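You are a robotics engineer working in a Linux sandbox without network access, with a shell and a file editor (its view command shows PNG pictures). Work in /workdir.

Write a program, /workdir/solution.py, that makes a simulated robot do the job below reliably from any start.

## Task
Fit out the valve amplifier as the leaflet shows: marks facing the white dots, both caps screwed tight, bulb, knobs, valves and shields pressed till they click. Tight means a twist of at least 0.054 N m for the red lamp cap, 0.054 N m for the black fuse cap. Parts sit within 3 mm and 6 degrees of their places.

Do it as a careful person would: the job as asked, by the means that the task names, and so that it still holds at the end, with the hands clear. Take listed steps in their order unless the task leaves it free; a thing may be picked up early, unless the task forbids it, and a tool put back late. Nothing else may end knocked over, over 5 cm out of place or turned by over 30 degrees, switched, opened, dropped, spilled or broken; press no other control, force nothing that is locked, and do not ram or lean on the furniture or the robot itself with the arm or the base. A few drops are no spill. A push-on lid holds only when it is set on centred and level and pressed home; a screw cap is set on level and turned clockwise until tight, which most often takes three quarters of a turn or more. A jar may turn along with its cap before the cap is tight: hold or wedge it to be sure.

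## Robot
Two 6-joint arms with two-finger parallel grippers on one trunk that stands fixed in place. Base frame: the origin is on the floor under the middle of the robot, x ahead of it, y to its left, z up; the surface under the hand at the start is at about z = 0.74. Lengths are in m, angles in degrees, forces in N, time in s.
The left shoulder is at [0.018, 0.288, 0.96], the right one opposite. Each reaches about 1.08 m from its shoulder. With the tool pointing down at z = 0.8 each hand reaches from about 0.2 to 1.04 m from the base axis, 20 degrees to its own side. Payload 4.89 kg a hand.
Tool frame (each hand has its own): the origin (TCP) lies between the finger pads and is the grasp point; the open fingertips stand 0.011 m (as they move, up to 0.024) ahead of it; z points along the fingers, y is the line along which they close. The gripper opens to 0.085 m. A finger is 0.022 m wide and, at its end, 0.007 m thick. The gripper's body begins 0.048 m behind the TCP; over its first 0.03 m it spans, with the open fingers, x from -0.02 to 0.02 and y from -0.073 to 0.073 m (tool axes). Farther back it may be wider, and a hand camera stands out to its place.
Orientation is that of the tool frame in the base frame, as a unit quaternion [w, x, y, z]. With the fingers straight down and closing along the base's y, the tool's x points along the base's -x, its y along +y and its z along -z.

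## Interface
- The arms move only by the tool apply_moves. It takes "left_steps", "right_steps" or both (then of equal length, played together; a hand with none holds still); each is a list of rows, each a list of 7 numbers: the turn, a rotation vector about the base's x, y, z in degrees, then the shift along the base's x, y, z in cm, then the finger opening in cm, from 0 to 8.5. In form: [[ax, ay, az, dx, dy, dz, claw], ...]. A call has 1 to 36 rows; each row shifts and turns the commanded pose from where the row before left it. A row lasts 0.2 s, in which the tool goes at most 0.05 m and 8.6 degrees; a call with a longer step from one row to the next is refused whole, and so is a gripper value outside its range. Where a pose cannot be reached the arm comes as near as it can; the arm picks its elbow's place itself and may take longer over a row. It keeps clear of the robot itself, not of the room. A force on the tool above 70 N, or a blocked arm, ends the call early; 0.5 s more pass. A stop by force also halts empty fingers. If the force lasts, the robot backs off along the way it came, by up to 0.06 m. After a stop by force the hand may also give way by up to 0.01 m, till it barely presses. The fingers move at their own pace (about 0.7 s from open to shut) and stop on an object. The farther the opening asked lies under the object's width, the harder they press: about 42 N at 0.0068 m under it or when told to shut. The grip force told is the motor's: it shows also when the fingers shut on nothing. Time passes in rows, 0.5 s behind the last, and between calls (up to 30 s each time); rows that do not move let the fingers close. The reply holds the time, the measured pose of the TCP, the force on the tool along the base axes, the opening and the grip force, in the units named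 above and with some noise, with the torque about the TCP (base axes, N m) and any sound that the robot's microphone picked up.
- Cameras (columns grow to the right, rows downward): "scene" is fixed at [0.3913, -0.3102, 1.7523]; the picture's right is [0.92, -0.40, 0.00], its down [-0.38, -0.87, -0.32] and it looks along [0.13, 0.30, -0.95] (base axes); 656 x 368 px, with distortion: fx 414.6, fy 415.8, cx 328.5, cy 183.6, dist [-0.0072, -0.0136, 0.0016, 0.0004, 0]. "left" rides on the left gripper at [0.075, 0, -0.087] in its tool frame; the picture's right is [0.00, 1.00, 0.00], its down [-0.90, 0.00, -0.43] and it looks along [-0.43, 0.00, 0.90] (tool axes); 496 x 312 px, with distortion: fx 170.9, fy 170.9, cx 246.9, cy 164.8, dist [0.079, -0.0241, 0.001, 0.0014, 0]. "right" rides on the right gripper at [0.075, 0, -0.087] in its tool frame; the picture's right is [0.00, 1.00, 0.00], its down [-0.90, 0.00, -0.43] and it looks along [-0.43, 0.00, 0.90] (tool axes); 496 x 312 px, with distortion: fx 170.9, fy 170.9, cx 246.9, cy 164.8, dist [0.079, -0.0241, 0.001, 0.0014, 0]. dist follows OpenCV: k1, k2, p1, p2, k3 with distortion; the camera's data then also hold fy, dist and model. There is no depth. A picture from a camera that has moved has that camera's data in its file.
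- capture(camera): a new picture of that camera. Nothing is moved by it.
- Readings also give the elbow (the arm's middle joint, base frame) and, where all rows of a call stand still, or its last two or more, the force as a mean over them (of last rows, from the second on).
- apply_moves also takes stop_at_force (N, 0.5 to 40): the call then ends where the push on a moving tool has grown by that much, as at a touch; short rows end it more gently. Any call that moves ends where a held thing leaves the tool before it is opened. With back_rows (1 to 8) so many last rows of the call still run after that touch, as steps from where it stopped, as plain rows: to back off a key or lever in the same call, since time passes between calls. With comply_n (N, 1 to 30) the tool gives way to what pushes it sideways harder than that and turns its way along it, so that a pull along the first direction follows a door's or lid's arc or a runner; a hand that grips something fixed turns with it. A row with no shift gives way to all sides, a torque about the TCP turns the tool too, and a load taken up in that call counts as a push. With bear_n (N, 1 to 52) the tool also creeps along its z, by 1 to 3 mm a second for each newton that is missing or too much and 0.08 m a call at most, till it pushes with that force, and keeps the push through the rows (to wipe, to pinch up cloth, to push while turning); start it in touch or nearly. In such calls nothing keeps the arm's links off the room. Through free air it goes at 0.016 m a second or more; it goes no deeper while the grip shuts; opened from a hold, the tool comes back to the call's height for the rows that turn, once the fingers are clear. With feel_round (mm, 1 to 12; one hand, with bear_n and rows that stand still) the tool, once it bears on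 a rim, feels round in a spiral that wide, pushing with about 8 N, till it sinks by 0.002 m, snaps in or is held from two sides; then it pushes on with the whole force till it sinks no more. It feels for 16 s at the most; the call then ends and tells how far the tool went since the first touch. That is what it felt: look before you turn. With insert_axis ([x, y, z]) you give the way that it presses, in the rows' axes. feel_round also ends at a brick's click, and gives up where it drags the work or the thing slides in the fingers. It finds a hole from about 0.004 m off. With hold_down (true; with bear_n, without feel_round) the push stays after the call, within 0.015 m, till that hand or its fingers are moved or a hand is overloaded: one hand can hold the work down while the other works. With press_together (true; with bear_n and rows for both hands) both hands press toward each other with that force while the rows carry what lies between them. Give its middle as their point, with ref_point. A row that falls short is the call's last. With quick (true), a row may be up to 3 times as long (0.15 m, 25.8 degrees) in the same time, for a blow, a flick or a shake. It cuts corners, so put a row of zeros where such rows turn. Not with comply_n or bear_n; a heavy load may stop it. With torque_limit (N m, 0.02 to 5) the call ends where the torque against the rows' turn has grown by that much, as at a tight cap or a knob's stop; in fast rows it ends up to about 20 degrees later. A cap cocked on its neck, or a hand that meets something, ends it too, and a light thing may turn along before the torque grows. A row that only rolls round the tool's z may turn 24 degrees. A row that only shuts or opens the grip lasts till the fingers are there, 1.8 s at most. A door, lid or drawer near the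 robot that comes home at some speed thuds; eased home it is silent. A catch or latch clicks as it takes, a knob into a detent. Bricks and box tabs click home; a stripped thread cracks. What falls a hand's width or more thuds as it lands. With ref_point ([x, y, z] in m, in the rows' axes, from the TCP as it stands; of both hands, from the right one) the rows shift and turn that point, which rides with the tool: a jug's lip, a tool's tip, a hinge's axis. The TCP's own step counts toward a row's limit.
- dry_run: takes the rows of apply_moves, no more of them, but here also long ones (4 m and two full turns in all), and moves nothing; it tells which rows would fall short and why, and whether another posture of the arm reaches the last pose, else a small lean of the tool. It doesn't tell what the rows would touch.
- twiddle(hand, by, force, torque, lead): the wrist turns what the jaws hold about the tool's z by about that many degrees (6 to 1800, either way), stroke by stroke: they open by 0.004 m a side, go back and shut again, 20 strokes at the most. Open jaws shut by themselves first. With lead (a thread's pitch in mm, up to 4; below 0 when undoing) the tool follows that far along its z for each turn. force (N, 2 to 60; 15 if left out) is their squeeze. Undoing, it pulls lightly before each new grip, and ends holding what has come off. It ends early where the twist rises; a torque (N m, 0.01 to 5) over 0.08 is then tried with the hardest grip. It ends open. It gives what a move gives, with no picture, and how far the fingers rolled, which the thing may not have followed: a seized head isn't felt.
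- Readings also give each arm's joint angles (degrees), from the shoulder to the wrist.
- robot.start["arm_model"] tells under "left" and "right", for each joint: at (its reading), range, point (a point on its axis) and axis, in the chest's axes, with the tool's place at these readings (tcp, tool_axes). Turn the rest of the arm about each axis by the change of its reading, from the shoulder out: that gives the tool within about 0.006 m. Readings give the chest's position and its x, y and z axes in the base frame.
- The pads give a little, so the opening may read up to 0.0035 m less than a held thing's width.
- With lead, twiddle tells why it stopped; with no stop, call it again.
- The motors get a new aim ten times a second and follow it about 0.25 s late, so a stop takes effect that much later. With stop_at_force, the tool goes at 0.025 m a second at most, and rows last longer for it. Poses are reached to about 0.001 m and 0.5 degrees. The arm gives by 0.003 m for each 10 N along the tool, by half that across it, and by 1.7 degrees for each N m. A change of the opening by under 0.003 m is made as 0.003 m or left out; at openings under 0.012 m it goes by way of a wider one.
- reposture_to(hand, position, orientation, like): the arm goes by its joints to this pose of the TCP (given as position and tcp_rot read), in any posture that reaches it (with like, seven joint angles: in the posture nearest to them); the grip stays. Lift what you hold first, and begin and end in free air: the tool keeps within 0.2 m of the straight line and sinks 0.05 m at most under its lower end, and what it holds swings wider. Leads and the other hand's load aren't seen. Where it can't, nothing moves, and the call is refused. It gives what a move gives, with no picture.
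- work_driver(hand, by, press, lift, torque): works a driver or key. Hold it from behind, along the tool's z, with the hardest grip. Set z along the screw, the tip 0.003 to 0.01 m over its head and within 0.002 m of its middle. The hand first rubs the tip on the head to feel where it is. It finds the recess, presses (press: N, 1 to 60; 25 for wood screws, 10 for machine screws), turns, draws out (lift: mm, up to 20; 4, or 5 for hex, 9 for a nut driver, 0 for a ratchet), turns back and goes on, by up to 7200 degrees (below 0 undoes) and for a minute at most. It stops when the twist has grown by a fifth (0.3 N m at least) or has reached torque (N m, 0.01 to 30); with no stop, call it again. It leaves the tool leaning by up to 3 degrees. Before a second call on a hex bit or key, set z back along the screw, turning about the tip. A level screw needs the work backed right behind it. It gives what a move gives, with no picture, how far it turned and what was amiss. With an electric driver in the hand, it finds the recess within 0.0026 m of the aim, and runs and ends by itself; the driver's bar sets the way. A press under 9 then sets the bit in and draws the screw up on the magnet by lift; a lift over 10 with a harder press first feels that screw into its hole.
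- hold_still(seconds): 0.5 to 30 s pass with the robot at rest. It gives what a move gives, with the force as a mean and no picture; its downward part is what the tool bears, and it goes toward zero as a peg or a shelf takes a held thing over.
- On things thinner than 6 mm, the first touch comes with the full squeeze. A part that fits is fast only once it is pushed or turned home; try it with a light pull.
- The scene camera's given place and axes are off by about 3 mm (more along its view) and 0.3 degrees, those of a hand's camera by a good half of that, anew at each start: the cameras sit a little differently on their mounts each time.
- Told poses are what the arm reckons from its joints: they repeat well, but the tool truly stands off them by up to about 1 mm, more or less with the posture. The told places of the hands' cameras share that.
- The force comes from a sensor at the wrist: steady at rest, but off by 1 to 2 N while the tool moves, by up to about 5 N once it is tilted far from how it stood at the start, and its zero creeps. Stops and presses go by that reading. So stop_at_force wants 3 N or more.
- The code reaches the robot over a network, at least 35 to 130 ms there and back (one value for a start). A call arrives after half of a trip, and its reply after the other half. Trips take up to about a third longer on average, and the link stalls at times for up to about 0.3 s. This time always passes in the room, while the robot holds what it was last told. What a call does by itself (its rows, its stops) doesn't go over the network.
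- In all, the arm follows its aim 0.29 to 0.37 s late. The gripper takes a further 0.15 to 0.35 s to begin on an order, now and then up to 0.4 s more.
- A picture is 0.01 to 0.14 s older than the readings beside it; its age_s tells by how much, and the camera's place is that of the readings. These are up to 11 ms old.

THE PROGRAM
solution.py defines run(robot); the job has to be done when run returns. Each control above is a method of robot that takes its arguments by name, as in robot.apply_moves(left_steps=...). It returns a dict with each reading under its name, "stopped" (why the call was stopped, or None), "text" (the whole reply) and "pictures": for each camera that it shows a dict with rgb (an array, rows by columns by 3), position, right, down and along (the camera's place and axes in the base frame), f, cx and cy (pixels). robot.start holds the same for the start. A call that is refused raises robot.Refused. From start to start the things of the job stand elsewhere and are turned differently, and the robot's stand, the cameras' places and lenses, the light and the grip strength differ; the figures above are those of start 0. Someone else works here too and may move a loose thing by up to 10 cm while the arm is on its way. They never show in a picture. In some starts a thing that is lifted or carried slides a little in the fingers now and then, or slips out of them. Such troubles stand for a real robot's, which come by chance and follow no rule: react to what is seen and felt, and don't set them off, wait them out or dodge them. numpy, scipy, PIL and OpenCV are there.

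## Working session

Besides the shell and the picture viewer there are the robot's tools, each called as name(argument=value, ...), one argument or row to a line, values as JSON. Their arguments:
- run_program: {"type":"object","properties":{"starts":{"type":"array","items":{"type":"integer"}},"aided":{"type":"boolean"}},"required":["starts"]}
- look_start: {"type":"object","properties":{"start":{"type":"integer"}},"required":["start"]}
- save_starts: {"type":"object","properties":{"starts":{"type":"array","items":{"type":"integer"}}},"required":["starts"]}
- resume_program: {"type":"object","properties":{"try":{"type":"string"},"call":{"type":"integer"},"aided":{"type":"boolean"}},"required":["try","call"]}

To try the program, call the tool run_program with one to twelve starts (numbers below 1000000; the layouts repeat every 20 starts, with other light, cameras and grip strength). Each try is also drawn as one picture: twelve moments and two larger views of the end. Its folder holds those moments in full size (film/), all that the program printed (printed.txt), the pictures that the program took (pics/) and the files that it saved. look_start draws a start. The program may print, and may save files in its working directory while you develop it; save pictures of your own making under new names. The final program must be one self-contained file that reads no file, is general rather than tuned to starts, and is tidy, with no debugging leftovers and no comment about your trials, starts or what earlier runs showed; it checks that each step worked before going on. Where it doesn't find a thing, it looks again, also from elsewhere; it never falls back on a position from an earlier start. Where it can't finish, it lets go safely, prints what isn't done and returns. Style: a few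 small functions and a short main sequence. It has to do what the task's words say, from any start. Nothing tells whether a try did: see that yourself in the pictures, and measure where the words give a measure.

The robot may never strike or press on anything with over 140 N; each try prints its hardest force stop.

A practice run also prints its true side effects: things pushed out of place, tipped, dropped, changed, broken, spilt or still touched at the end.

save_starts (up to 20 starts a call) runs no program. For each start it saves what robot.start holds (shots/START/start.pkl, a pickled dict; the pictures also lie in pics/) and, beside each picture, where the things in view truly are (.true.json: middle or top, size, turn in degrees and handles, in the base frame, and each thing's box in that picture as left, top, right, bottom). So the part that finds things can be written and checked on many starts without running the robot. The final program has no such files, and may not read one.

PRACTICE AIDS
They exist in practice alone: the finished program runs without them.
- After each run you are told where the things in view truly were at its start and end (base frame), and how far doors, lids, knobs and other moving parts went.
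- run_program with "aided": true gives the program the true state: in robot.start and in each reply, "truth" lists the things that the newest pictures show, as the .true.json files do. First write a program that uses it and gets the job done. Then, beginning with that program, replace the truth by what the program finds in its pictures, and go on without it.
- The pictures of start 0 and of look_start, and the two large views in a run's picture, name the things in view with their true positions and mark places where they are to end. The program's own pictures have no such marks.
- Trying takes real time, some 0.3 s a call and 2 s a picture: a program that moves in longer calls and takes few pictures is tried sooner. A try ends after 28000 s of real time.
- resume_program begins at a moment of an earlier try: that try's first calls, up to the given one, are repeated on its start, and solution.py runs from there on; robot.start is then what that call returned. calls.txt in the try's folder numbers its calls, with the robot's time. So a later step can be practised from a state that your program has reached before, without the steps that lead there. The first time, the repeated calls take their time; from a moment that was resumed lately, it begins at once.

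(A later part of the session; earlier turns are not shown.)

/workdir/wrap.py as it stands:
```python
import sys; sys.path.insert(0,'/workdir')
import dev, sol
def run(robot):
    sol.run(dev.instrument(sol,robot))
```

run_program(
  starts=[500,501,502,503,504,505,506,507,508,509,510,511],
)

```text
start 500: the program ran to its end; ended at 2044 s after 924 calls; force stops 0; side effects: none; picture: runs/050_start500/film.png
truly, at the start (base frame, m): mains fuse middle [0.547, -0.242, 0.761], turned -92.0 degrees; small valve middle [0.788, 0.139, 0.75], turned -149.0 degrees; valve shield middle [0.475, -0.303, 0.755], turned 75.0 degrees; small valve middle [0.708, 0.316, 0.75], turned 100.0 degrees; valve shield middle [0.686, -0.191, 0.755], turned 36.0 degrees; small valve middle [0.789, 0.214, 0.75], turned -21.0 degrees; valve shield middle [0.617, -0.321, 0.755], turned 116.0 degrees; power valve middle [0.507, 0.294, 0.755], turned -26.0 degrees; power valve middle [0.44, 0.018, 0.756], turned 106.0 degrees; rectifier valve middle [0.494, 0.195, 0.756], turned -141.0 degrees; cream amplifier knob middle [0.447, -0.078, 0.749], turned -25.0 degrees; black amplifier knob middle [0.646, 0.338, 0.749], turned -120.0 degrees; black amplifier knob middle [0.437, -0.235, 0.749], turned 157.0 degrees; black amplifier knob middle [0.44, 0.243, 0.749], turned 11.0 degrees; cream amplifier knob middle [0.502, -0.129, 0.749], turned -63.0 degrees; pilot bulb middle [0.567, -0.186, 0.745], turned 166.0 degrees
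truly, at the end (base frame, m): small valve middle [0.646, 0.042, 0.818], turned -170.0 degrees; valve shield middle [0.646, 0.088, 0.821], turned -173.0 degrees; small valve middle [0.646, 0.134, 0.818], turned 176.0 degrees; valve shield middle [0.646, 0.042, 0.82], turned 162.0 degrees; small valve middle [0.646, 0.088, 0.818], turned 170.0 degrees; valve shield middle [0.646, 0.134, 0.82], turned -167.0 degrees; power valve middle [0.646, -0.01, 0.832], turned -91.0 degrees; power valve middle [0.647, -0.061, 0.833], turned -89.0 degrees; rectifier valve middle [0.646, -0.114, 0.838], turned -90.0 degrees; cream amplifier knob middle [0.59, -0.032, 0.802], turned -90.0 degrees; black amplifier knob middle [0.59, 0.01, 0.802], turned -90.0 degrees; black amplifier knob middle [0.59, 0.052, 0.802], turned -89.0 degrees; black amplifier knob middle [0.59, 0.094, 0.802], turned -90.0 degrees; cream amplifier knob middle [0.59, 0.136, 0.802], turned -91.0 degrees; red lamp cap middle [0.59, -0.075, 0.81], turned 84.0 degrees; black fuse cap middle [0.59, -0.118, 0.815], turned 90.0 degrees
Trouble: the fuse cap is the wrong way round
Trouble: the shield is the wrong way round
The amplifier is fitted out.

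start 501: the program ran to its end; ended at 2142 s after 904 calls; force stops 0; side effects: none; picture: runs/050_start501/film.png
truly, at the start (base frame, m): mains fuse middle [0.519, -0.29, 0.761], turned -78.0 degrees; small valve middle [0.529, 0.201, 0.75], turned 105.0 degrees; valve shield middle [0.379, 0.001, 0.755], turned 168.0 degrees; small valve middle [0.737, -0.005, 0.75], turned -5.0 degrees; valve shield middle [0.397, -0.154, 0.755], turned 98.0 degrees; small valve middle [0.405, 0.163, 0.75], turned 117.0 degrees; valve shield middle [0.462, -0.159, 0.755], turned 140.0 degrees; power valve middle [0.658, 0.234, 0.756], turned 22.0 degrees; power valve middle [0.752, -0.154, 0.756], turned -9.0 degrees; rectifier valve middle [0.419, 0.082, 0.756], turned -4.0 degrees; cream amplifier knob middle [0.459, -0.338, 0.749], turned 126.0 degrees; black amplifier knob middle [0.761, 0.071, 0.749], turned -133.0 degrees; black amplifier knob middle [0.42, -0.096, 0.749], turned 69.0 degrees; black amplifier knob middle [0.448, -0.239, 0.749], turned -114.0 degrees; cream amplifier knob middle [0.462, 0.007, 0.749], turned 5.0 degrees; pilot bulb middle [0.728, -0.115, 0.745], turned -112.0 degrees
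truly, at the end (base frame, m): small valve middle [0.596, -0.012, 0.818], turned -124.0 degrees; valve shield middle [0.596, 0.034, 0.82], turned -164.0 degrees; small valve middle [0.596, -0.058, 0.818], turned -169.0 degrees; valve shield middle [0.596, -0.058, 0.82], turned -138.0 degrees; small valve middle [0.596, 0.034, 0.818], turned 170.0 degrees; valve shield middle [0.596, -0.012, 0.82], turned -166.0 degrees; power valve middle [0.596, -0.161, 0.833], turned -90.0 degrees; power valve middle [0.596, -0.11, 0.832], turned -89.0 degrees; rectifier valve middle [0.596, -0.214, 0.839], turned -89.0 degrees; cream amplifier knob middle [0.54, -0.132, 0.802], turned -91.0 degrees; black amplifier knob middle [0.54, -0.048, 0.802], turned -91.0 degrees; black amplifier knob middle [0.54, -0.09, 0.802], turned -90.0 degrees; black amplifier knob middle [0.54, -0.006, 0.802], turned -90.0 degrees; cream amplifier knob middle [0.54, 0.036, 0.802], turned -91.0 degrees; red lamp cap middle [0.54, -0.175, 0.81], turned 93.0 degrees; black fuse cap middle [0.54, -0.218, 0.815], turned 57.0 degrees
Trouble: the fuse cap is the wrong way round
Trouble: the shield is the wrong way round
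Trouble: the shield is the wrong way round
Trouble: the shield is the wrong way round
The amplifier is fitted out.

start 502: the program ran to its end; ended at 1856 s after 791 calls; force stops 0; side effects: none; picture: runs/050_start502/film.png
truly, at the start (base frame, m): mains fuse middle [0.498, -0.223, 0.761], turned -95.0 degrees; small valve middle [0.587, 0.267, 0.75], turned -25.0 degrees; valve shield middle [0.625, -0.244, 0.755], turned -65.0 degrees; small valve middle [0.705, 0.194, 0.75], turned -82.0 degrees; valve shield middle [0.411, -0.229, 0.755], turned 8.0 degrees; small valve middle [0.539, 0.124, 0.75], turned -174.0 degrees; valve shield middle [0.701, -0.254, 0.755], turned -148.0 degrees; power valve middle [0.414, 0.232, 0.756], turned 114.0 degrees; power valve middle [0.381, 0.032, 0.756], turned 131.0 degrees; rectifier valve middle [0.386, -0.128, 0.756], turned -78.0 degrees; cream amplifier knob middle [0.455, -0.095, 0.749], turned 162.0 degrees; black amplifier knob middle [0.448, -0.151, 0.749], turned 153.0 degrees; black amplifier knob middle [0.544, -0.315, 0.749], turned -165.0 degrees; black amplifier knob middle [0.463, -0.005, 0.749], turned 141.0 degrees; cream amplifier knob middle [0.731, -0.156, 0.749], turned 35.0 degrees; pilot bulb middle [0.398, -0.348, 0.745], turned -69.0 degrees
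truly, at the end (base frame, m): small valve middle [0.596, 0.038, 0.818], turned -168.0 degrees; valve shield middle [0.596, -0.008, 0.82], turned -154.0 degrees; small valve middle [0.596, 0.084, 0.818], turned -175.0 degrees; valve shield middle [0.596, 0.084, 0.82], turned -165.0 degrees; small valve middle [0.596, -0.008, 0.818], turned 145.0 degrees; valve shield middle [0.596, 0.038, 0.82], turned -167.0 degrees; power valve middle [0.597, -0.111, 0.833], turned -89.0 degrees; power valve middle [0.596, -0.06, 0.833], turned -89.0 degrees; rectifier valve middle [0.596, -0.164, 0.839], turned -89.0 degrees; cream amplifier knob middle [0.54, -0.082, 0.802], turned -89.0 degrees; black amplifier knob middle [0.54, -0.04, 0.802], turned -90.0 degrees; black amplifier knob middle [0.54, 0.044, 0.802], turned -90.0 degrees; black amplifier knob middle [0.54, 0.002, 0.802], turned -89.0 degrees; cream amplifier knob middle [0.54, 0.086, 0.802], turned -92.0 degrees; red lamp cap middle [0.54, -0.125, 0.81], turned 94.0 degrees; black fuse cap middle [0.54, -0.168, 0.815], turned 95.0 degrees
Trouble: the shield is the wrong way round
The amplifier is fitted out.

start 503: the program ran to its end; ended at 1938 s after 830 calls; force stops 0; side effects: none; picture: runs/050_start503/film.png
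truly, at the start (base frame, m): mains fuse middle [0.605, -0.229, 0.761], turned -109.0 degrees; small valve middle [0.445, -0.08, 0.75], turned -127.0 degrees; valve shield middle [0.498, -0.074, 0.755], turned -114.0 degrees; small valve middle [0.485, 0.27, 0.75], turned -6.0 degrees; valve shield middle [0.794, -0.009, 0.755], turned 154.0 degrees; small valve middle [0.682, 0.221, 0.778], turned -90.0 degrees; valve shield middle [0.656, -0.316, 0.755], turned -28.0 degrees; power valve middle [0.798, 0.121, 0.756], turned -85.0 degrees; power valve middle [0.741, 0.288, 0.756], turned 133.0 degrees; rectifier valve middle [0.745, 0.18, 0.756], turned -105.0 degrees; cream amplifier knob middle [0.559, -0.33, 0.749], turned -57.0 degrees; black amplifier knob middle [0.584, 0.293, 0.749], turned 119.0 degrees; black amplifier knob middle [0.547, -0.247, 0.749], turned -24.0 degrees; black amplifier knob middle [0.485, 0.142, 0.749], turned 69.0 degrees; cream amplifier knob middle [0.523, 0.087, 0.749], turned -84.0 degrees; pilot bulb middle [0.781, -0.179, 0.745], turned -5.0 degrees
truly, at the end (base frame, m): small valve middle [0.646, 0.038, 0.818], turned -176.0 degrees; valve shield middle [0.646, 0.038, 0.82], turned -165.0 degrees; small valve middle [0.646, -0.008, 0.818], turned -178.0 degrees; valve shield middle [0.646, -0.008, 0.82], turned -175.0 degrees; small valve middle [0.646, 0.084, 0.818], turned -113.0 degrees; valve shield middle [0.646, 0.084, 0.82], turned -175.0 degrees; power valve middle [0.646, -0.06, 0.833], turned -91.0 degrees; power valve middle [0.646, -0.111, 0.833], turned -90.0 degrees; rectifier valve middle [0.646, -0.164, 0.838], turned -90.0 degrees; cream amplifier knob middle [0.59, -0.082, 0.802], turned -90.0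 degrees; black amplifier knob middle [0.59, 0.044, 0.802], turned -90.0 degrees; black amplifier knob middle [0.59, -0.04, 0.802], turned -90.0 degrees; black amplifier knob middle [0.59, 0.002, 0.802], turned -90.0 degrees; cream amplifier knob middle [0.59, 0.086, 0.802], turned -89.0 degrees; red lamp cap middle [0.59, -0.125, 0.81], turned 91.0 degrees; black fuse cap middle [0.59, -0.168, 0.815], turned 91.0 degrees
Trouble: the fuse cap is the wrong way round
Trouble: the shield is the wrong way round
Trouble: the shield is the wrong way round
The amplifier is fitted out.

start 504: the program ran to its end; ended at 2778 s after 1106 calls; force stops 0; side effects: none; picture: runs/050_start504/film.png
truly, at the start (base frame, m): mains fuse middle [0.841, -0.315, 0.761], turned -65.0 degrees; small valve middle [0.756, 0.329, 0.75], turned 173.0 degrees; valve shield middle [0.556, -0.059, 0.755], turned -101.0 degrees; small valve middle [0.721, 0.349, 0.75], turned -116.0 degrees; valve shield middle [0.61, -0.239, 0.755], turned 155.0 degrees; small valve middle [0.79, 0.266, 0.75], turned 108.0 degrees; valve shield middle [0.83, -0.054, 0.755], turned -86.0 degrees; power valve middle [0.472, 0.016, 0.755], turned -59.0 degrees; power valve middle [0.525, 0.267, 0.756], turned -107.0 degrees; rectifier valve middle [0.504, 0.17, 0.756], turned -84.0 degrees; cream amplifier knob middle [0.508, -0.275, 0.749], turned 157.0 degrees; black amplifier knob middle [0.556, 0.028, 0.749], turned -29.0 degrees; black amplifier knob middle [0.849, 0.061, 0.749], turned -177.0 degrees; black amplifier knob middle [0.491, -0.18, 0.749], turned 137.0 degrees; cream amplifier knob middle [0.768, -0.261, 0.749], turned -123.0 degrees; pilot bulb middle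 [0.605, -0.334, 0.745], turned -38.0 degrees
truly, at the end (base frame, m): mains fuse middle [0.64, -0.168, 0.806], turned -88.0 degrees; small valve middle [0.661, 0.023, 0.8], turned 90.0 degrees; valve shield middle [0.696, 0.084, 0.82], turned 165.0 degrees; small valve middle [0.696, -0.008, 0.818], turned -179.0 degrees; valve shield middle [0.722, 0.037, 0.819], turned 164.0 degrees; small valve middle [0.696, 0.084, 0.818], turned 179.0 degrees; valve shield middle [0.696, -0.008, 0.82], turned 165.0 degrees; power valve middle [0.696, -0.111, 0.833], turned -88.0 degrees; power valve middle [0.696, -0.06, 0.832], turned -90.0 degrees; rectifier valve middle [0.696, -0.164, 0.839], turned -89.0 degrees; cream amplifier knob middle [0.64, -0.082, 0.802], turned -90.0 degrees; black amplifier knob middle [0.64, 0.002, 0.802], turned -91.0 degrees; black amplifier knob middle [0.64, -0.04, 0.802], turned -90.0 degrees; black amplifier knob middle [0.64, 0.044, 0.802], turned -90.0 degrees; cream amplifier knob middle [0.64, 0.086, 0.802], turned -90.0 degrees; red lamp cap middle [0.64, -0.125, 0.81], turned 91.0 degrees
Trouble: the fuse cap is the wrong way round
Trouble: the arm was stopped on its way: stopped in row 21 (right hand): the held thing left the tool; the commanded pose is now the measured one
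Trouble: the fingers did not find the fuse cap
Trouble: no fuse cap could be picked up
Trouble: no fuse cap could be picked up
Trouble: no fuse cap could be picked up
Trouble: no fuse cap could be picked up
Trouble: no fuse cap could be picked up
Trouble: the shield is the wrong way round
Trouble: the shield is not in its seat
Trouble: the fingers did not find the shield
Trouble: the shield is out of reach
Trouble: the fingers did not find the shield
Trouble: the fingers did not find the shield
Trouble: the shield is out of reach
Trouble: the shield is out of reach
Trouble: the shield is out of reach
Trouble: the shield is out of reach
Trouble: the shield is the wrong way round
Trouble: the arm was stopped on its way: stopped in row 5 (left hand): the held thing left the tool; the commanded pose is now the measured one
Not done: fuse cap, shield

start 505: the program ran to its end; ended at 1875 s after 777 calls; force stops 0; side effects: none; picture: runs/050_start505/film.png
truly, at the start (base frame, m): mains fuse middle [0.575, -0.298, 0.761], turned -98.0 degrees; small valve middle [0.62, 0.205, 0.75], turned -121.0 degrees; valve shield middle [0.683, -0.379, 0.755], turned 89.0 degrees; small valve middle [0.748, -0.055, 0.75], turned 38.0 degrees; valve shield middle [0.446, -0.234, 0.755], turned -45.0 degrees; small valve middle [0.658, 0.138, 0.75], turned -102.0 degrees; valve shield middle [0.492, -0.381, 0.755], turned -48.0 degrees; power valve middle [0.383, -0.014, 0.756], turned -146.0 degrees; power valve middle [0.377, 0.059, 0.756], turned -145.0 degrees; rectifier valve middle [0.389, 0.12, 0.756], turned 128.0 degrees; cream amplifier knob middle [0.586, -0.367, 0.749], turned -134.0 degrees; black amplifier knob middle [0.452, -0.132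, 0.749], turned -156.0 degrees; black amplifier knob middle [0.389, -0.162, 0.749], turned -165.0 degrees; black amplifier knob middle [0.461, 0.02, 0.749], turned -164.0 degrees; cream amplifier knob middle [0.743, 0.037, 0.749], turned -149.0 degrees; pilot bulb middle [0.409, -0.296, 0.745], turned 175.0 degrees
truly, at the end (base frame, m): small valve middle [0.596, -0.058, 0.818], turned -149.0 degrees; valve shield middle [0.596, -0.058, 0.821], turned -117.0 degrees; small valve middle [0.596, -0.012, 0.818], turned 168.0 degrees; valve shield middle [0.596, -0.012, 0.819], turned 165.0 degrees; small valve middle [0.596, 0.034, 0.818], turned 146.0 degrees; valve shield middle [0.596, 0.034, 0.82], turned 180.0 degrees; power valve middle [0.596, -0.161, 0.832], turned -89.0 degrees; power valve middle [0.596, -0.11, 0.833], turned -88.0 degrees; rectifier valve middle [0.596, -0.214, 0.839], turned -91.0 degrees; cream amplifier knob middle [0.54, -0.132, 0.802], turned -90.0 degrees; black amplifier knob middle [0.54, -0.048, 0.802], turned -90.0 degrees; black amplifier knob middle [0.54, -0.006, 0.802], turned -90.0 degrees; black amplifier knob middle [0.54, -0.09, 0.802], turned -90.0 degrees; cream amplifier knob middle [0.54, 0.036, 0.802], turned -91.0 degrees; red lamp cap middle [0.54, -0.175, 0.81], turned 93.0 degrees; black fuse cap middle [0.54, -0.218, 0.815], turned 94.0 degrees
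The amplifier is fitted out.

start 506: the program ran to its end; ended at 1964 s after 817 calls; force stops 0; side effects: none; picture: runs/050_start506/film.png
truly, at the start (base frame, m): mains fuse middle [0.563, -0.168, 0.761], turned -96.0 degrees; small valve middle [0.456, 0.027, 0.75], turned -102.0 degrees; valve shield middle [0.684, -0.222, 0.755], turned -125.0 degrees; small valve middle [0.562, 0.379, 0.75], turned 156.0 degrees; valve shield middle [0.765, -0.209, 0.755], turned 169.0 degrees; small valve middle [0.715, 0.394, 0.75], turned -148.0 degrees; valve shield middle [0.485, -0.102, 0.755], turned 69.0 degrees; power valve middle [0.507, 0.089, 0.756], turned 52.0 degrees; power valve middle [0.409, 0.184, 0.755], turned -51.0 degrees; rectifier valve middle [0.73, 0.274, 0.756], turned 47.0 degrees; cream amplifier knob middle [0.458, 0.191, 0.749], turned 13.0 degrees; black amplifier knob middle [0.623, 0.397, 0.749], turned 176.0 degrees; black amplifier knob middle [0.791, -0.087, 0.749], turned 0.0 degrees; black amplifier knob middle [0.779, 0.078, 0.749], turned -117.0 degrees; cream amplifier knob middle [0.516, 0.029, 0.749], turned 95.0 degrees; pilot bulb middle [0.692, -0.163, 0.745], turned 175.0 degrees
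truly, at the end (base frame, m): small valve middle [0.646, 0.184, 0.818], turned -180.0 degrees; valve shield middle [0.646, 0.138, 0.82], turned 167.0 degrees; small valve middle [0.646, 0.092, 0.818], turned -169.0 degrees; valve shield middle [0.646, 0.092, 0.82], turned 171.0 degrees; small valve middle [0.646, 0.138, 0.818], turned -178.0 degrees; valve shield middle [0.646, 0.184, 0.82], turned -170.0 degrees; power valve middle [0.647, 0.04, 0.833], turned -91.0 degrees; power valve middle [0.646, -0.011, 0.832], turned -89.0 degrees; rectifier valve middle [0.646, -0.064, 0.839], turned -90.0 degrees; cream amplifier knob middle [0.59, 0.018, 0.802], turned -90.0 degrees; black amplifier knob middle [0.59, 0.102, 0.802], turned -91.0 degrees; black amplifier knob middle [0.59, 0.144, 0.802], turned -89.0 degrees; black amplifier knob middle [0.59, 0.06, 0.802], turned -91.0 degrees; cream amplifier knob middle [0.59, 0.186, 0.802], turned -90.0 degrees; red lamp cap middle [0.59, -0.025, 0.81], turned 96.0 degrees; black fuse cap middle [0.59, -0.068, 0.815], turned 94.0 degrees
Trouble: the shield is the wrong way round
Trouble: the shield is the wrong way round
The amplifier is fitted out.

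start 507: the program ran to its end; ended at 2028 s after 850 calls; force stops 0; side effects: none; picture: runs/050_start507/film.png
truly, at the start (base frame, m): mains fuse middle [0.564, -0.181, 0.761], turned -68.0 degrees; small valve middle [0.704, 0.364, 0.75], turned 81.0 degrees; valve shield middle [0.419, -0.148, 0.755], turned 96.0 degrees; small valve middle [0.725, 0.312, 0.75], turned -9.0 degrees; valve shield middle [0.44, -0.032, 0.755], turned -26.0 degrees; small valve middle [0.74, 0.161, 0.75], turned -54.0 degrees; valve shield middle [0.863, -0.185, 0.755], turned 136.0 degrees; power valve middle [0.695, 0.42, 0.756], turned 156.0 degrees; power valve middle [0.442, 0.269, 0.756], turned -100.0 degrees; rectifier valve middle [0.408, 0.367, 0.756], turned -128.0 degrees; cream amplifier knob middle [0.747, -0.061, 0.749], turned -176.0 degrees; black amplifier knob middle [0.386, 0.074, 0.749], turned -28.0 degrees; black amplifier knob middle [0.403, 0.204, 0.749], turned -70.0 degrees; black amplifier knob middle [0.45, 0.139, 0.749], turned 18.0 degrees; cream amplifier knob middle [0.369, 0.274, 0.749], turned -88.0 degrees; pilot bulb middle [0.559, -0.09, 0.745], turned -99.0 degrees
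truly, at the end (base frame, m): small valve middle [0.596, 0.234, 0.818], turned -165.0 degrees; valve shield middle [0.596, 0.234, 0.82], turned 177.0 degrees; small valve middle [0.596, 0.188, 0.818], turned -169.0 degrees; valve shield middle [0.596, 0.188, 0.82], turned 169.0 degrees; small valve middle [0.596, 0.142, 0.818], turned 168.0 degrees; valve shield middle [0.596, 0.142, 0.82], turned -164.0 degrees; power valve middle [0.596, 0.039, 0.833], turned -90.0 degrees; power valve middle [0.596, 0.09, 0.833], turned -90.0 degrees; rectifier valve middle [0.596, -0.014, 0.838], turned -89.0 degrees; cream amplifier knob middle [0.54, 0.236, 0.802], turned -91.0 degrees; black amplifier knob middle [0.54, 0.152, 0.802], turned -90.0 degrees; black amplifier knob middle [0.54, 0.194, 0.802], turned -90.0 degrees; black amplifier knob middle [0.54, 0.11, 0.802], turned -91.0 degrees; cream amplifier knob middle [0.54, 0.068, 0.802], turned -90.0 degrees; red lamp cap middle [0.54, 0.025, 0.81], turned 97.0 degrees; black fuse cap middle [0.54, -0.018, 0.815], turned 89.0 degrees
Trouble: the fuse cap is the wrong way round
Trouble: the shield is the wrong way round
The amplifier is fitted out.

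start 508: the program ran to its end; ended at 2110 s after 872 calls; force stops 0; side effects: none; picture: runs/050_start508/film.png
truly, at the start (base frame, m): mains fuse middle [0.679, -0.178, 0.761], turned -92.0 degrees; small valve middle [0.439, 0.329, 0.75], turned 146.0 degrees; valve shield middle [0.491, 0.095, 0.755], turned 174.0 degrees; small valve middle [0.776, 0.379, 0.75], turned 55.0 degrees; valve shield middle [0.6, -0.125, 0.755], turned -175.0 degrees; small valve middle [0.542, 0.444, 0.75], turned 155.0 degrees; valve shield middle [0.734, -0.102, 0.755], turned -10.0 degrees; power valve middle [0.465, 0.383, 0.756], turned 130.0 degrees; power valve middle [0.711, 0.466, 0.756], turned 142.0 degrees; rectifier valve middle [0.481, 0.222, 0.756], turned 6.0 degrees; cream amplifier knob middle [0.543, -0.127, 0.749], turned -133.0 degrees; black amplifier knob middle [0.514, 0.161, 0.749], turned 122.0 degrees; black amplifier knob middle [0.459, -0.04, 0.749], turned 95.0 degrees; black amplifier knob middle [0.773, 0.101, 0.749], turned 76.0 degrees; cream amplifier knob middle [0.464, -0.086, 0.749], turned -163.0 degrees; pilot bulb middle [0.77, -0.007, 0.745], turned 39.0 degrees
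truly, at the end (base frame, m): small valve middle [0.646, 0.234, 0.818], turned 168.0 degrees; valve shield middle [0.646, 0.234, 0.82], turned -165.0 degrees; small valve middle [0.646, 0.188, 0.818], turned 179.0 degrees; valve shield middle [0.646, 0.142, 0.82], turned -133.0 degrees; small valve middle [0.646, 0.142, 0.818], turned -166.0 degrees; valve shield middle [0.646, 0.188, 0.82], turned 180.0 degrees; power valve middle [0.646, 0.09, 0.833], turned -88.0 degrees; power valve middle [0.646, 0.039, 0.833], turned -88.0 degrees; rectifier valve middle [0.646, -0.014, 0.839], turned -90.0 degrees; cream amplifier knob middle [0.59, 0.236, 0.802], turned -90.0 degrees; black amplifier knob middle [0.59, 0.152, 0.802], turned -90.0 degrees; black amplifier knob middle [0.59, 0.194, 0.802], turned -89.0 degrees; black amplifier knob middle [0.59, 0.11, 0.802], turned -90.0 degrees; cream amplifier knob middle [0.59, 0.068, 0.802], turned -90.0 degrees; red lamp cap middle [0.59, 0.025, 0.81], turned 94.0 degrees; black fuse cap middle [0.59, -0.018, 0.815], turned 90.0 degrees
Trouble: the shield is the wrong way round
Trouble: the shield is the wrong way round
The amplifier is fitted out.

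start 509: the program ran to its end; ended at 2033 s after 847 calls; force stops 0; side effects: none; picture: runs/050_start509/film.png
truly, at the start (base frame, m): mains fuse middle [0.579, -0.31, 0.761], turned -75.0 degrees; small valve middle [0.471, 0.29, 0.75], turned -119.0 degrees; valve shield middle [0.418, -0.026, 0.755], turned -79.0 degrees; small valve middle [0.735, 0.114, 0.75], turned 169.0 degrees; valve shield middle [0.411, -0.156, 0.755], turned -79.0 degrees; small valve middle [0.399, 0.034, 0.75], turned -38.0 degrees; valve shield middle [0.741, -0.184, 0.755], turned -161.0 degrees; power valve middle [0.741, 0.049, 0.756], turned -169.0 degrees; power valve middle [0.73, 0.209, 0.756], turned 84.0 degrees; rectifier valve middle [0.604, 0.307, 0.756], turned -71.0 degrees; cream amplifier knob middle [0.597, -0.233, 0.749], turned 125.0 degrees; black amplifier knob middle [0.449, -0.212, 0.749], turned -105.0 degrees; black amplifier knob middle [0.742, -0.011, 0.749], turned 68.0 degrees; black amplifier knob middle [0.417, 0.236, 0.749], turned -99.0 degrees; cream amplifier knob middle [0.476, 0.188, 0.749], turned -42.0 degrees; pilot bulb middle [0.75, -0.273, 0.745], turned -82.0 degrees
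truly, at the end (base frame, m): small valve middle [0.596, 0.084, 0.818], turned 178.0 degrees; valve shield middle [0.596, -0.008, 0.82], turned 173.0 degrees; small valve middle [0.596, -0.008, 0.818], turned 168.0 degrees; valve shield middle [0.596, 0.084, 0.82], turned 168.0 degrees; small valve middle [0.596, 0.038, 0.818], turned -145.0 degrees; valve shield middle [0.596, 0.038, 0.82], turned -165.0 degrees; power valve middle [0.596, -0.06, 0.832], turned -90.0 degrees; power valve middle [0.596, -0.111, 0.832], turned -91.0 degrees; rectifier valve middle [0.596, -0.164, 0.839], turned -90.0 degrees; cream amplifier knob middle [0.54, 0.086, 0.802], turned -90.0 degrees; black amplifier knob middle [0.54, -0.04, 0.802], turned -90.0 degrees; black amplifier knob middle [0.54, 0.002, 0.802], turned -91.0 degrees; black amplifier knob middle [0.54, 0.044, 0.802], turned -89.0 degrees; cream amplifier knob middle [0.54, -0.082, 0.802], turned -90.0 degrees; red lamp cap middle [0.54, -0.125, 0.81], turned 93.0 degrees; black fuse cap middle [0.54, -0.168, 0.815], turned 95.0 degrees
Trouble: the shield is the wrong way round
The amplifier is fitted out.

start 510: the program ran to its end; ended at 2058 s after 866 calls; force stops 0; side effects: none; picture: runs/050_start510/film.png
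truly, at the start (base frame, m): mains fuse middle [0.69, -0.366, 0.761], turned -112.0 degrees; small valve middle [0.657, 0.231, 0.75], turned -6.0 degrees; valve shield middle [0.505, -0.237, 0.755], turned -176.0 degrees; small valve middle [0.613, 0.247, 0.75], turned 117.0 degrees; valve shield middle [0.503, -0.144, 0.755], turned -36.0 degrees; small valve middle [0.474, 0.061, 0.75], turned 70.0 degrees; valve shield middle [0.496, -0.299, 0.755], turned 101.0 degrees; power valve middle [0.542, 0.194, 0.755], turned 167.0 degrees; power valve middle [0.506, 0.119, 0.755], turned 160.0 degrees; rectifier valve middle [0.836, 0.107, 0.756], turned -70.0 degrees; cream amplifier knob middle [0.842, -0.097, 0.749], turned -173.0 degrees; black amplifier knob middle [0.832, -0.153, 0.749], turned -18.0 degrees; black amplifier knob middle [0.568, -0.105, 0.749], turned -111.0 degrees; black amplifier knob middle [0.567, -0.215, 0.749], turned 140.0 degrees; cream amplifier knob middle [0.53, -0.391, 0.749], turned 91.0 degrees; pilot bulb middle [0.845, -0.353, 0.745], turned -77.0 degrees
truly, at the end (base frame, m): small valve middle [0.696, -0.012, 0.818], turned 145.0 degrees; valve shield middle [0.696, -0.012, 0.819], turned -152.0 degrees; small valve middle [0.696, 0.034, 0.818], turned -145.0 degrees; valve shield middle [0.696, 0.034, 0.82], turned -177.0 degrees; small valve middle [0.696, -0.058, 0.818], turned 169.0 degrees; valve shield middle [0.696, -0.058, 0.82], turned -165.0 degrees; power valve middle [0.697, -0.161, 0.833], turned -90.0 degrees; power valve middle [0.696, -0.11, 0.832], turned -90.0 degrees; rectifier valve middle [0.696, -0.214, 0.839], turned -89.0 degrees; cream amplifier knob middle [0.64, -0.132, 0.802], turned -91.0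 degrees; black amplifier knob middle [0.64, -0.09, 0.802], turned -90.0 degrees; black amplifier knob middle [0.64, -0.048, 0.802], turned -90.0 degrees; black amplifier knob middle [0.64, -0.006, 0.802], turned -90.0 degrees; cream amplifier knob middle [0.64, 0.036, 0.802], turned -90.0 degrees; red lamp cap middle [0.64, -0.175, 0.81], turned 92.0 degrees; black fuse cap middle [0.64, -0.218, 0.815], turned 92.0 degrees
Trouble: the fuse cap is the wrong way round
Trouble: the shield is the wrong way round
Trouble: the shield is the wrong way round
The amplifier is fitted out.

start 511: the program ran to its end; ended at 2025 s after 876 calls; force stops 0; side effects: none; picture: runs/050_start511/film.png
truly, at the start (base frame, m): mains fuse middle [0.774, -0.18, 0.761], turned -98.0 degrees; small valve middle [0.797, 0.119, 0.75], turned -8.0 degrees; valve shield middle [0.629, -0.195, 0.755], turned -146.0 degrees; small valve middle [0.492, 0.34, 0.75], turned -135.0 degrees; valve shield middle [0.815, -0.113, 0.755], turned -168.0 degrees; small valve middle [0.757, 0.193, 0.75], turned -163.0 degrees; valve shield middle [0.489, -0.082, 0.755], turned 125.0 degrees; power valve middle [0.64, 0.356, 0.755], turned 30.0 degrees; power valve middle [0.692, 0.341, 0.755], turned 16.0 degrees; rectifier valve middle [0.466, 0.228, 0.757], turned 129.0 degrees; cream amplifier knob middle [0.503, 0.023, 0.749], turned -72.0 degrees; black amplifier knob middle [0.493, 0.109, 0.749], turned -110.0 degrees; black amplifier knob middle [0.688, -0.3, 0.749], turned -109.0 degrees; black amplifier knob middle [0.442, 0.034, 0.749], turned 100.0 degrees; cream amplifier knob middle [0.547, 0.347, 0.749], turned 86.0 degrees; pilot bulb middle [0.819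, -0.268, 0.745], turned -170.0 degrees
truly, at the end (base frame, m): small valve middle [0.646, 0.042, 0.818], turned -166.0 degrees; valve shield middle [0.646, 0.042, 0.82], turned 166.0 degrees; small valve middle [0.646, 0.134, 0.818], turned 178.0 degrees; valve shield middle [0.646, 0.088, 0.82], turned -142.0 degrees; small valve middle [0.646, 0.088, 0.818], turned -169.0 degrees; valve shield middle [0.646, 0.134, 0.82], turned -164.0 degrees; power valve middle [0.646, -0.061, 0.833], turned -89.0 degrees; power valve middle [0.646, -0.01, 0.832], turned -90.0 degrees; rectifier valve middle [0.646, -0.114, 0.839], turned -91.0 degrees; cream amplifier knob middle [0.59, 0.136, 0.802], turned -91.0 degrees; black amplifier knob middle [0.59, 0.094, 0.802], turned -90.0 degrees; black amplifier knob middle [0.59, 0.052, 0.802], turned -90.0 degrees; black amplifier knob middle [0.59, 0.01, 0.802], turned -90.0 degrees; cream amplifier knob middle [0.59, -0.032, 0.802], turned -89.0 degrees; red lamp cap middle [0.59, -0.075, 0.81], turned 95.0 degrees; black fuse cap middle [0.59, -0.118, 0.815], turned 93.0 degrees
Trouble: the shield is the wrong way round
Trouble: the shield is the wrong way round
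The amplifier is fitted out.
```

View /workdir/runs/050_start504/film.png

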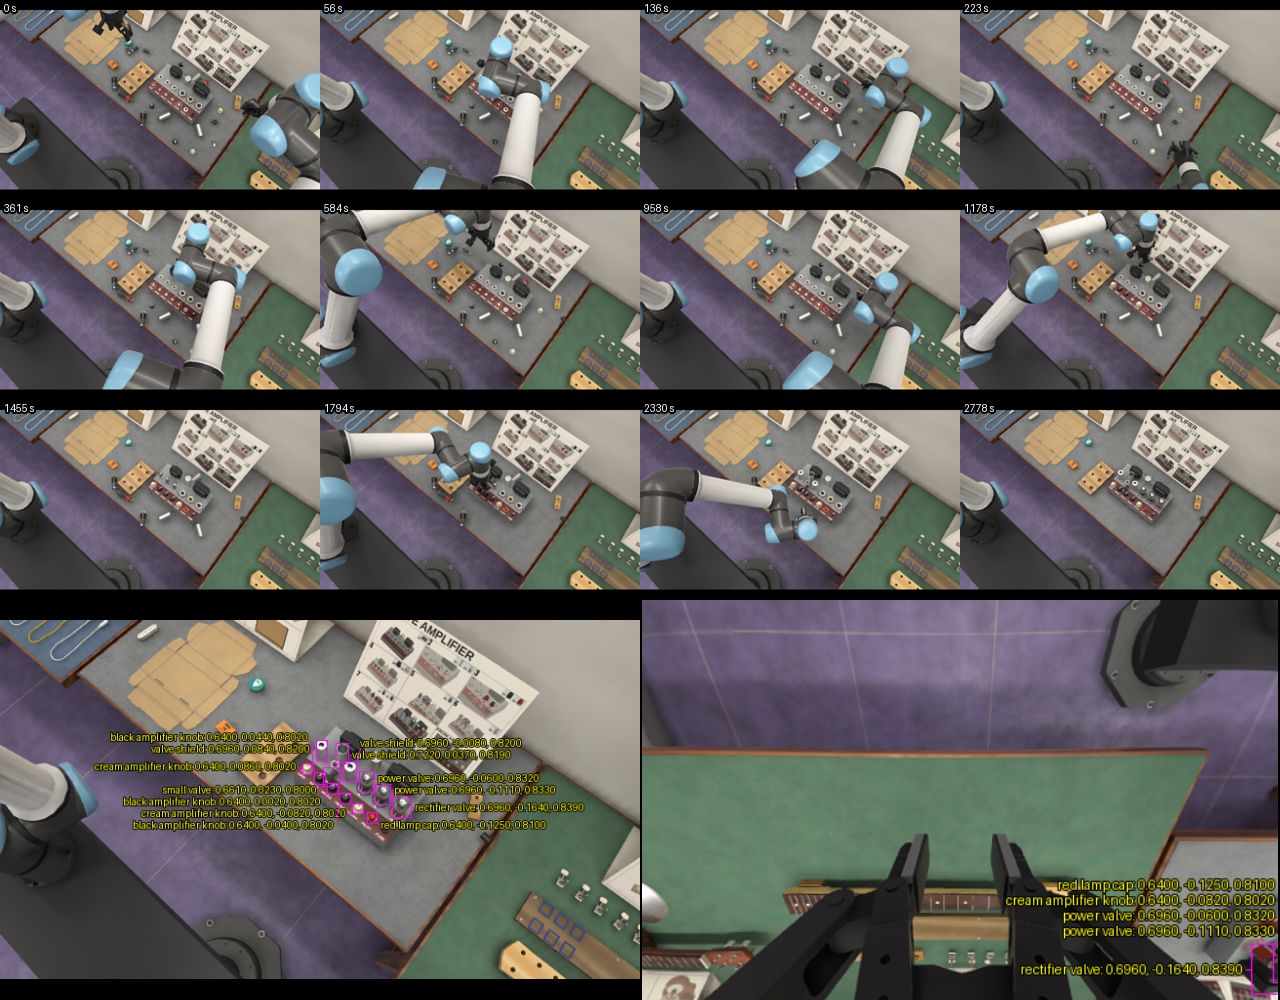

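```bash
cd /workdir; ls runs/050_start504; ls runs/050_start504/pics | grep png | sort -n | tr '\n' ' '; head -c 1500 runs/050_start504/calls.txt; grep -n -i "left the tool\|thud\|sound" runs/050_start504/calls.txt | cut -c1-220 | head -30
```

```text
calls.txt
film
film.png
pics
printed.txt
solution.py
000_left.png 000_right.png 000_scene.png 004_left.png 006_left.png 009_left.png 011_left.png 014_left.png 017_left.png 022_right.png 024_right.png 026_right.png 029_right.png 032_right.png 037_left.png 039_left.png 042_left.png 044_left.png 047_left.png 050_left.png 055_right.png 057_right.png 060_right.png 062_right.png 065_right.png 067_right.png 070_right.png 072_right.png 075_right.png 077_right.png 109_right.png 112_right.png 143_right.png 145_right.png 161_right.png 186_right.png 188_right.png 190_right.png 194_left.png 196_left.png 198_left.png 200_left.png 202_left.png 204_left.png 208_right.png 210_right.png 212_right.png 214_right.png 216_right.png 219_right.png 221_right.png 224_right.png 226_right.png 229_left.png 231_left.png 234_left.png 236_left.png 238_left.png 240_left.png 243_right.png 246_right.png 248_right.png 250_right.png 252_right.png 254_right.png 257_right.png 260_left.png 262_left.png 264_left.png 266_left.png 269_left.png 271_left.png 274_right.png 276_right.png 278_right.png 280_right.png 283_right.png 285_right.png 287_right.png 289_right.png 291_right.png 294_right.png 302_right.png 304_right.png 306_right.png 308_right.png 310_right.png 312_right.png 314_right.png 316_right.png 319_right.png 321_right.png 323_right.png 325_right.png 327_right.png 329_right.png 346_right.png 394_right.png 396_right.png 417_right.png 419_right.png 421_right.png 447_right.png 449_right.png 451_right.png 473_right.png 475_right.png 478_left.png 501_left.png 503_left.png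 505_left.png 529_left.png 531_left.png 533_left.png 561_left.png 563_left.png 585_left.png 609_left.png 611_left.png 639_left.png 643_right.png 663_right.png 666_left.png 670_right.png 672_right.png 694_right.png 696_right.png 714_right.png 737_right.png 739_right.png 742_left.png 755_left.png 758_right.png 760_right.png 763_left.png 766_left.png 769_right.png 771_right.png 774_left.png 789_left.png 792_right.png 794_right.png 798_left.png 816_left.png 819_right.png 821_right.png 824_left.png 826_left.png 829_right.png 832_right.png 835_left.png 837_left.png 840_right.png 842_right.png 845_left.png 847_left.png 850_right.png 852_right.png 855_left.png 858_left.png 861_right.png 863_right.png 865_right.png 881_right.png 906_right.png 908_right.png 910_right.png 912_right.png 944_right.png 947_left.png 962_left.png 987_left.png 989_left.png 991_left.png 993_left.png 1005_left.png 1011_left.png 1013_left.png 1039_left.png 1041_left.png 1043_left.png 1045_left.png 1047_left.png 1049_left.png 1054_left.png 1060_left.png 1062_left.png 1080_left.png 1099_left.png 1102_right.png 1104_right.png 1106_right.png 1109_left.png 1112_right.png 1130_right.png 1151_right.png 1153_right.png 1155_right.png 1157_right.png 1159_right.png 1169_right.png 1 4.7 s apply_moves
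2 7.5 s apply_moves
3 7.7 s capture
4 10.8 s apply_moves
5 11.0 s capture
6 13.1 s apply_moves
7 13.2 s capture
8 15.7 s apply_moves
9 15.9 s capture
10 20.0 s apply_moves
11 20.2 s capture
12 26.4 s apply_moves
13 26.6 s capture
14 33.7 s apply_moves
15 40.0 s apply_moves
16 40.1 s capture
17 42.2 s apply_moves
18 42.3 s capture
19 44.8 s apply_moves
20 45.0 s capture
21 49.1 s apply_moves
22 49.2 s capture
23 55.5 s apply_moves
24 55.6 s capture
25 62.4 s apply_moves
26 67.5 s apply_moves
27 67.6 s capture
28 70.1 s apply_moves
29 70.3 s capture
30 73.0 s apply_moves
31 73.1 s capture
32 76.8 s apply_moves
33 76.9 s capture
34 79.6 s apply_moves
35 79.8 s capture
36 85.3 s apply_moves
37 85.4 s capture
38 91.9 s apply_moves
39 97.5 s apply_moves
40 97.6 s capture
41 100.3 s apply_moves
42 100.5 s capture
43 105.0 s apply_moves
44 105.1 s capture
45 109.7 s apply_moves
46 109.8 s capture
47 112.3 s apply_moves
48 112.4 s capture
49 115.1 s apply_moves
50 115.3 s capture
51 135.9 s apply_moves
52 136.1 s capture
53 141.9 s apply_moves
54 142.1 s capture
55 148.8 s apply_moves
56 148.9 s capture
57 154.5 s apply_moves
58 154.6 s capture
59 159.2 s apply_moves
60 160.2 s apply_moves
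61 161.3 s apply_moves
62 164.0 s apply_moves
63 165.0 s apply_moves
64 166.0 s apply_moves
65 167.1 s apply_moves
66 168.1 s apply_moves
67 169.8 s apply_moves
68 171.4 s apply_moves
69 176.1 s apply_moves
70 178.0 s apply_moves
71 179.0 s apply_moves
72 184.8 s apply_moves
73 1
```

```bash
cd /workdir && cat > sheet.py <<'E'
import sys,cv2,numpy as np,glob
d=sys.argv[1]; ims=[]
for n in sys.argv[3:]:
    f=glob.glob(f'runs/{d}/pics/{int(n):03d}_*.png')[0]; im=cv2.imread(f); im=cv2.resize(im,(496,312)); cv2.putText(im,n,(5,20),0,.7,(0,255,255),2); ims.append(im)
c=int(sys.argv[2])
while len(ims)%c: ims.append(0*ims[0])
cv2.imwrite('sheet.png',np.vstack([np.hstack(ims[i:i+c]) for i in range(0,len(ims),c)]))
E
python sheet.py 050_start504 3 143 145 161 186 188 190; ls runs/050_start504/film
```

```text
00_0s.png
01_56s.png
02_136s.png
03_223s.png
04_361s.png
05_584s.png
06_958s.png
07_1178s.png
08_1455s.png
09_1794s.png
10_2330s.png
11_2778s.png
```

View /workdir/sheet.png

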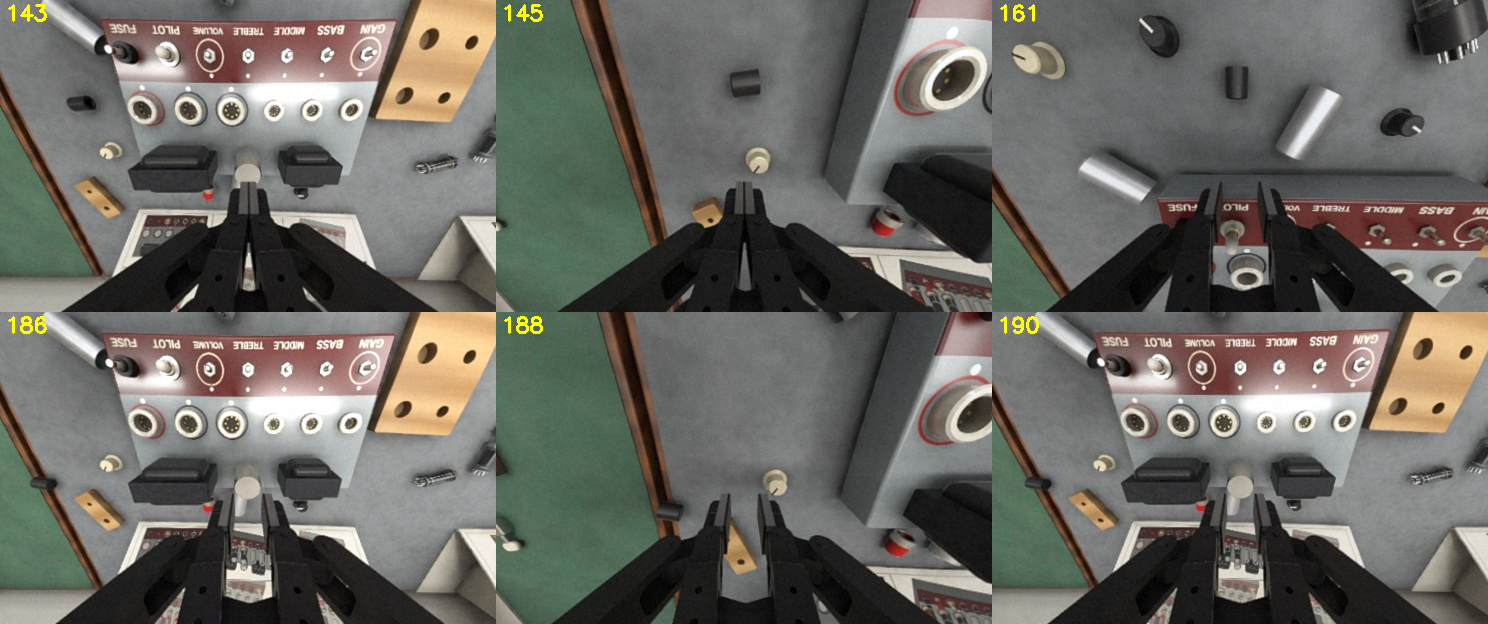

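```bash
cd /workdir && python sheet.py 050_start504 3 696 714 737 739 742 755 758 760 763 766 769 771 774 789 792
```

```text
(no output)
```

View /workdir/sheet.png

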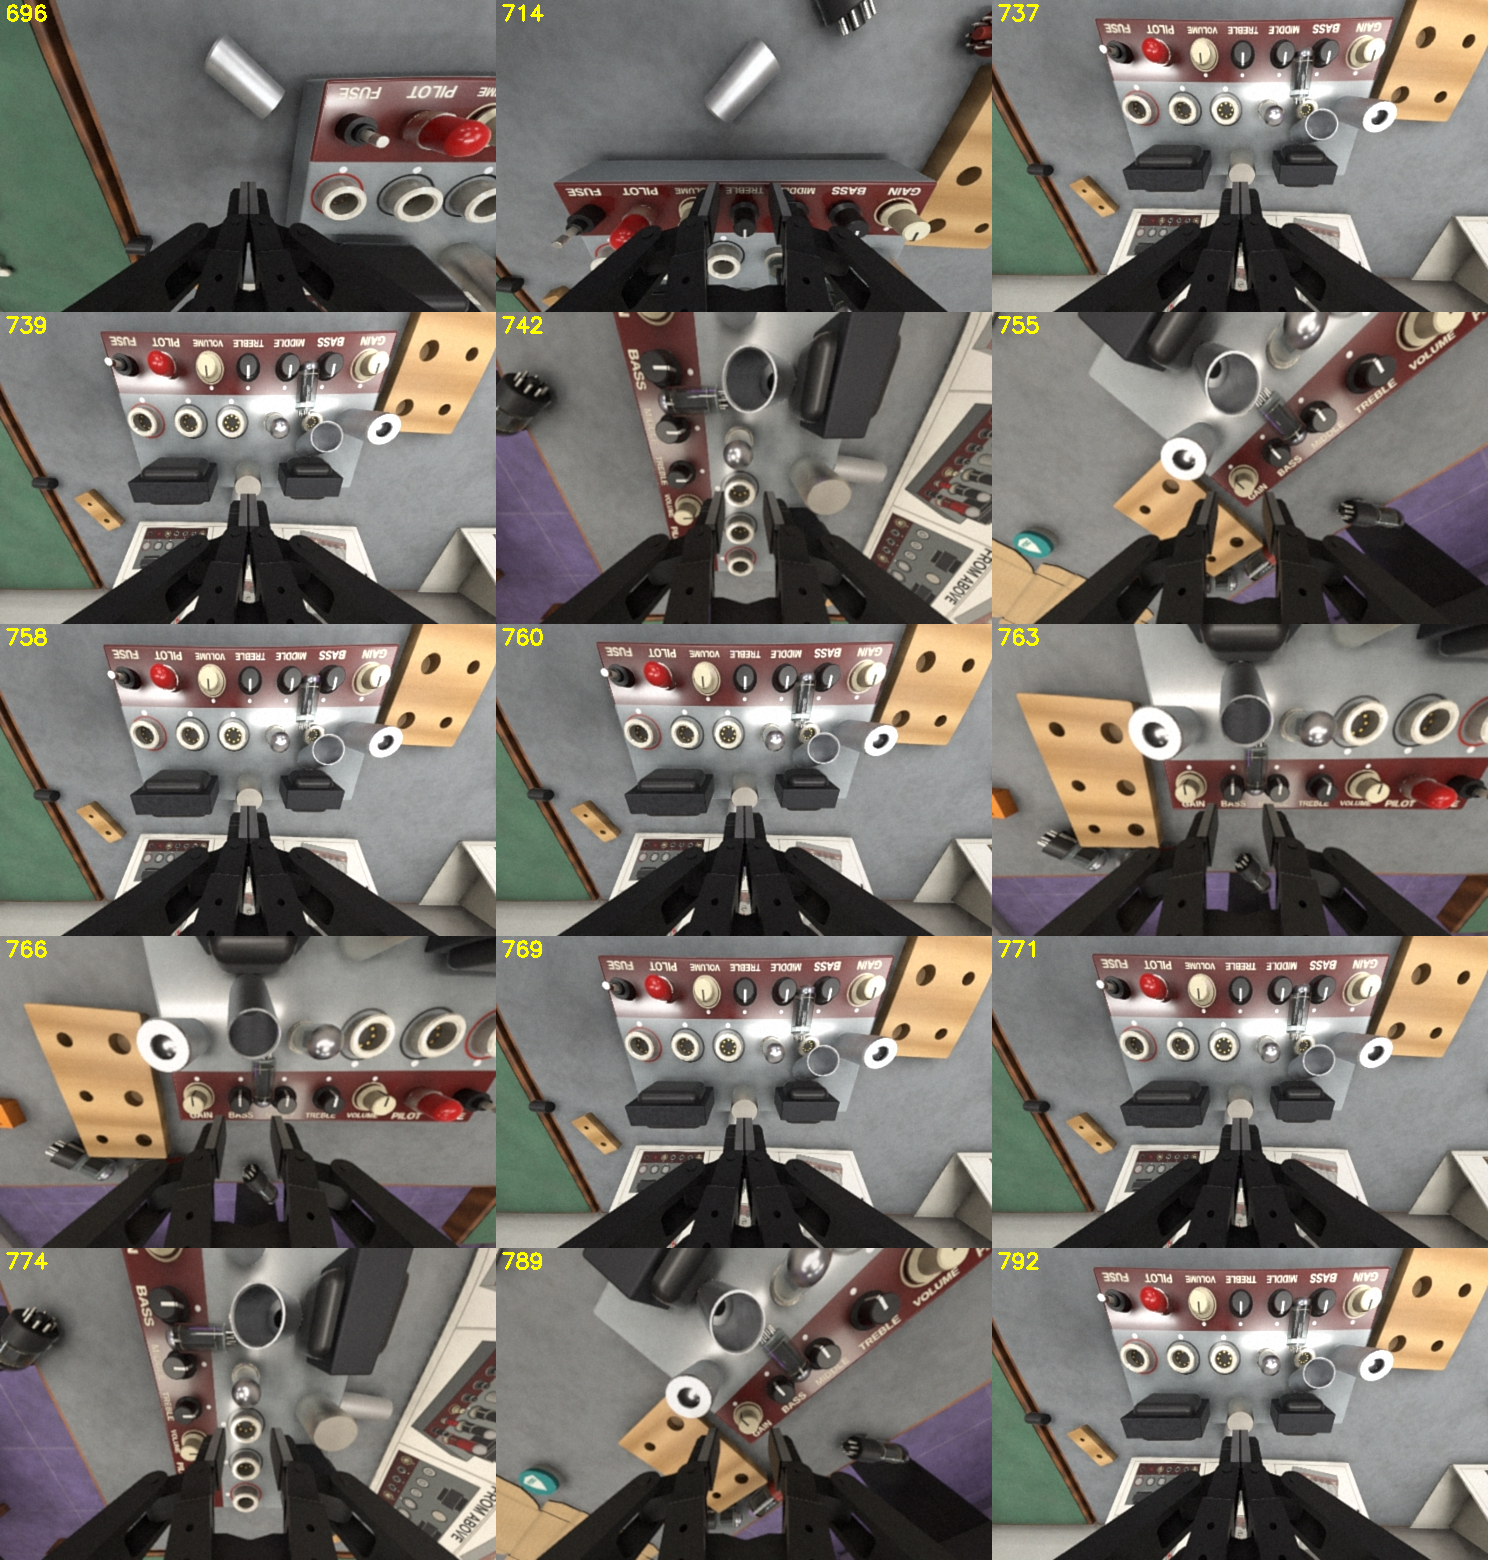

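```bash
cd /workdir && cp wrap.py solution.py; python sheet.py 050_start504 3 643 663 670 672 694 714
```

```text
(no output)
```

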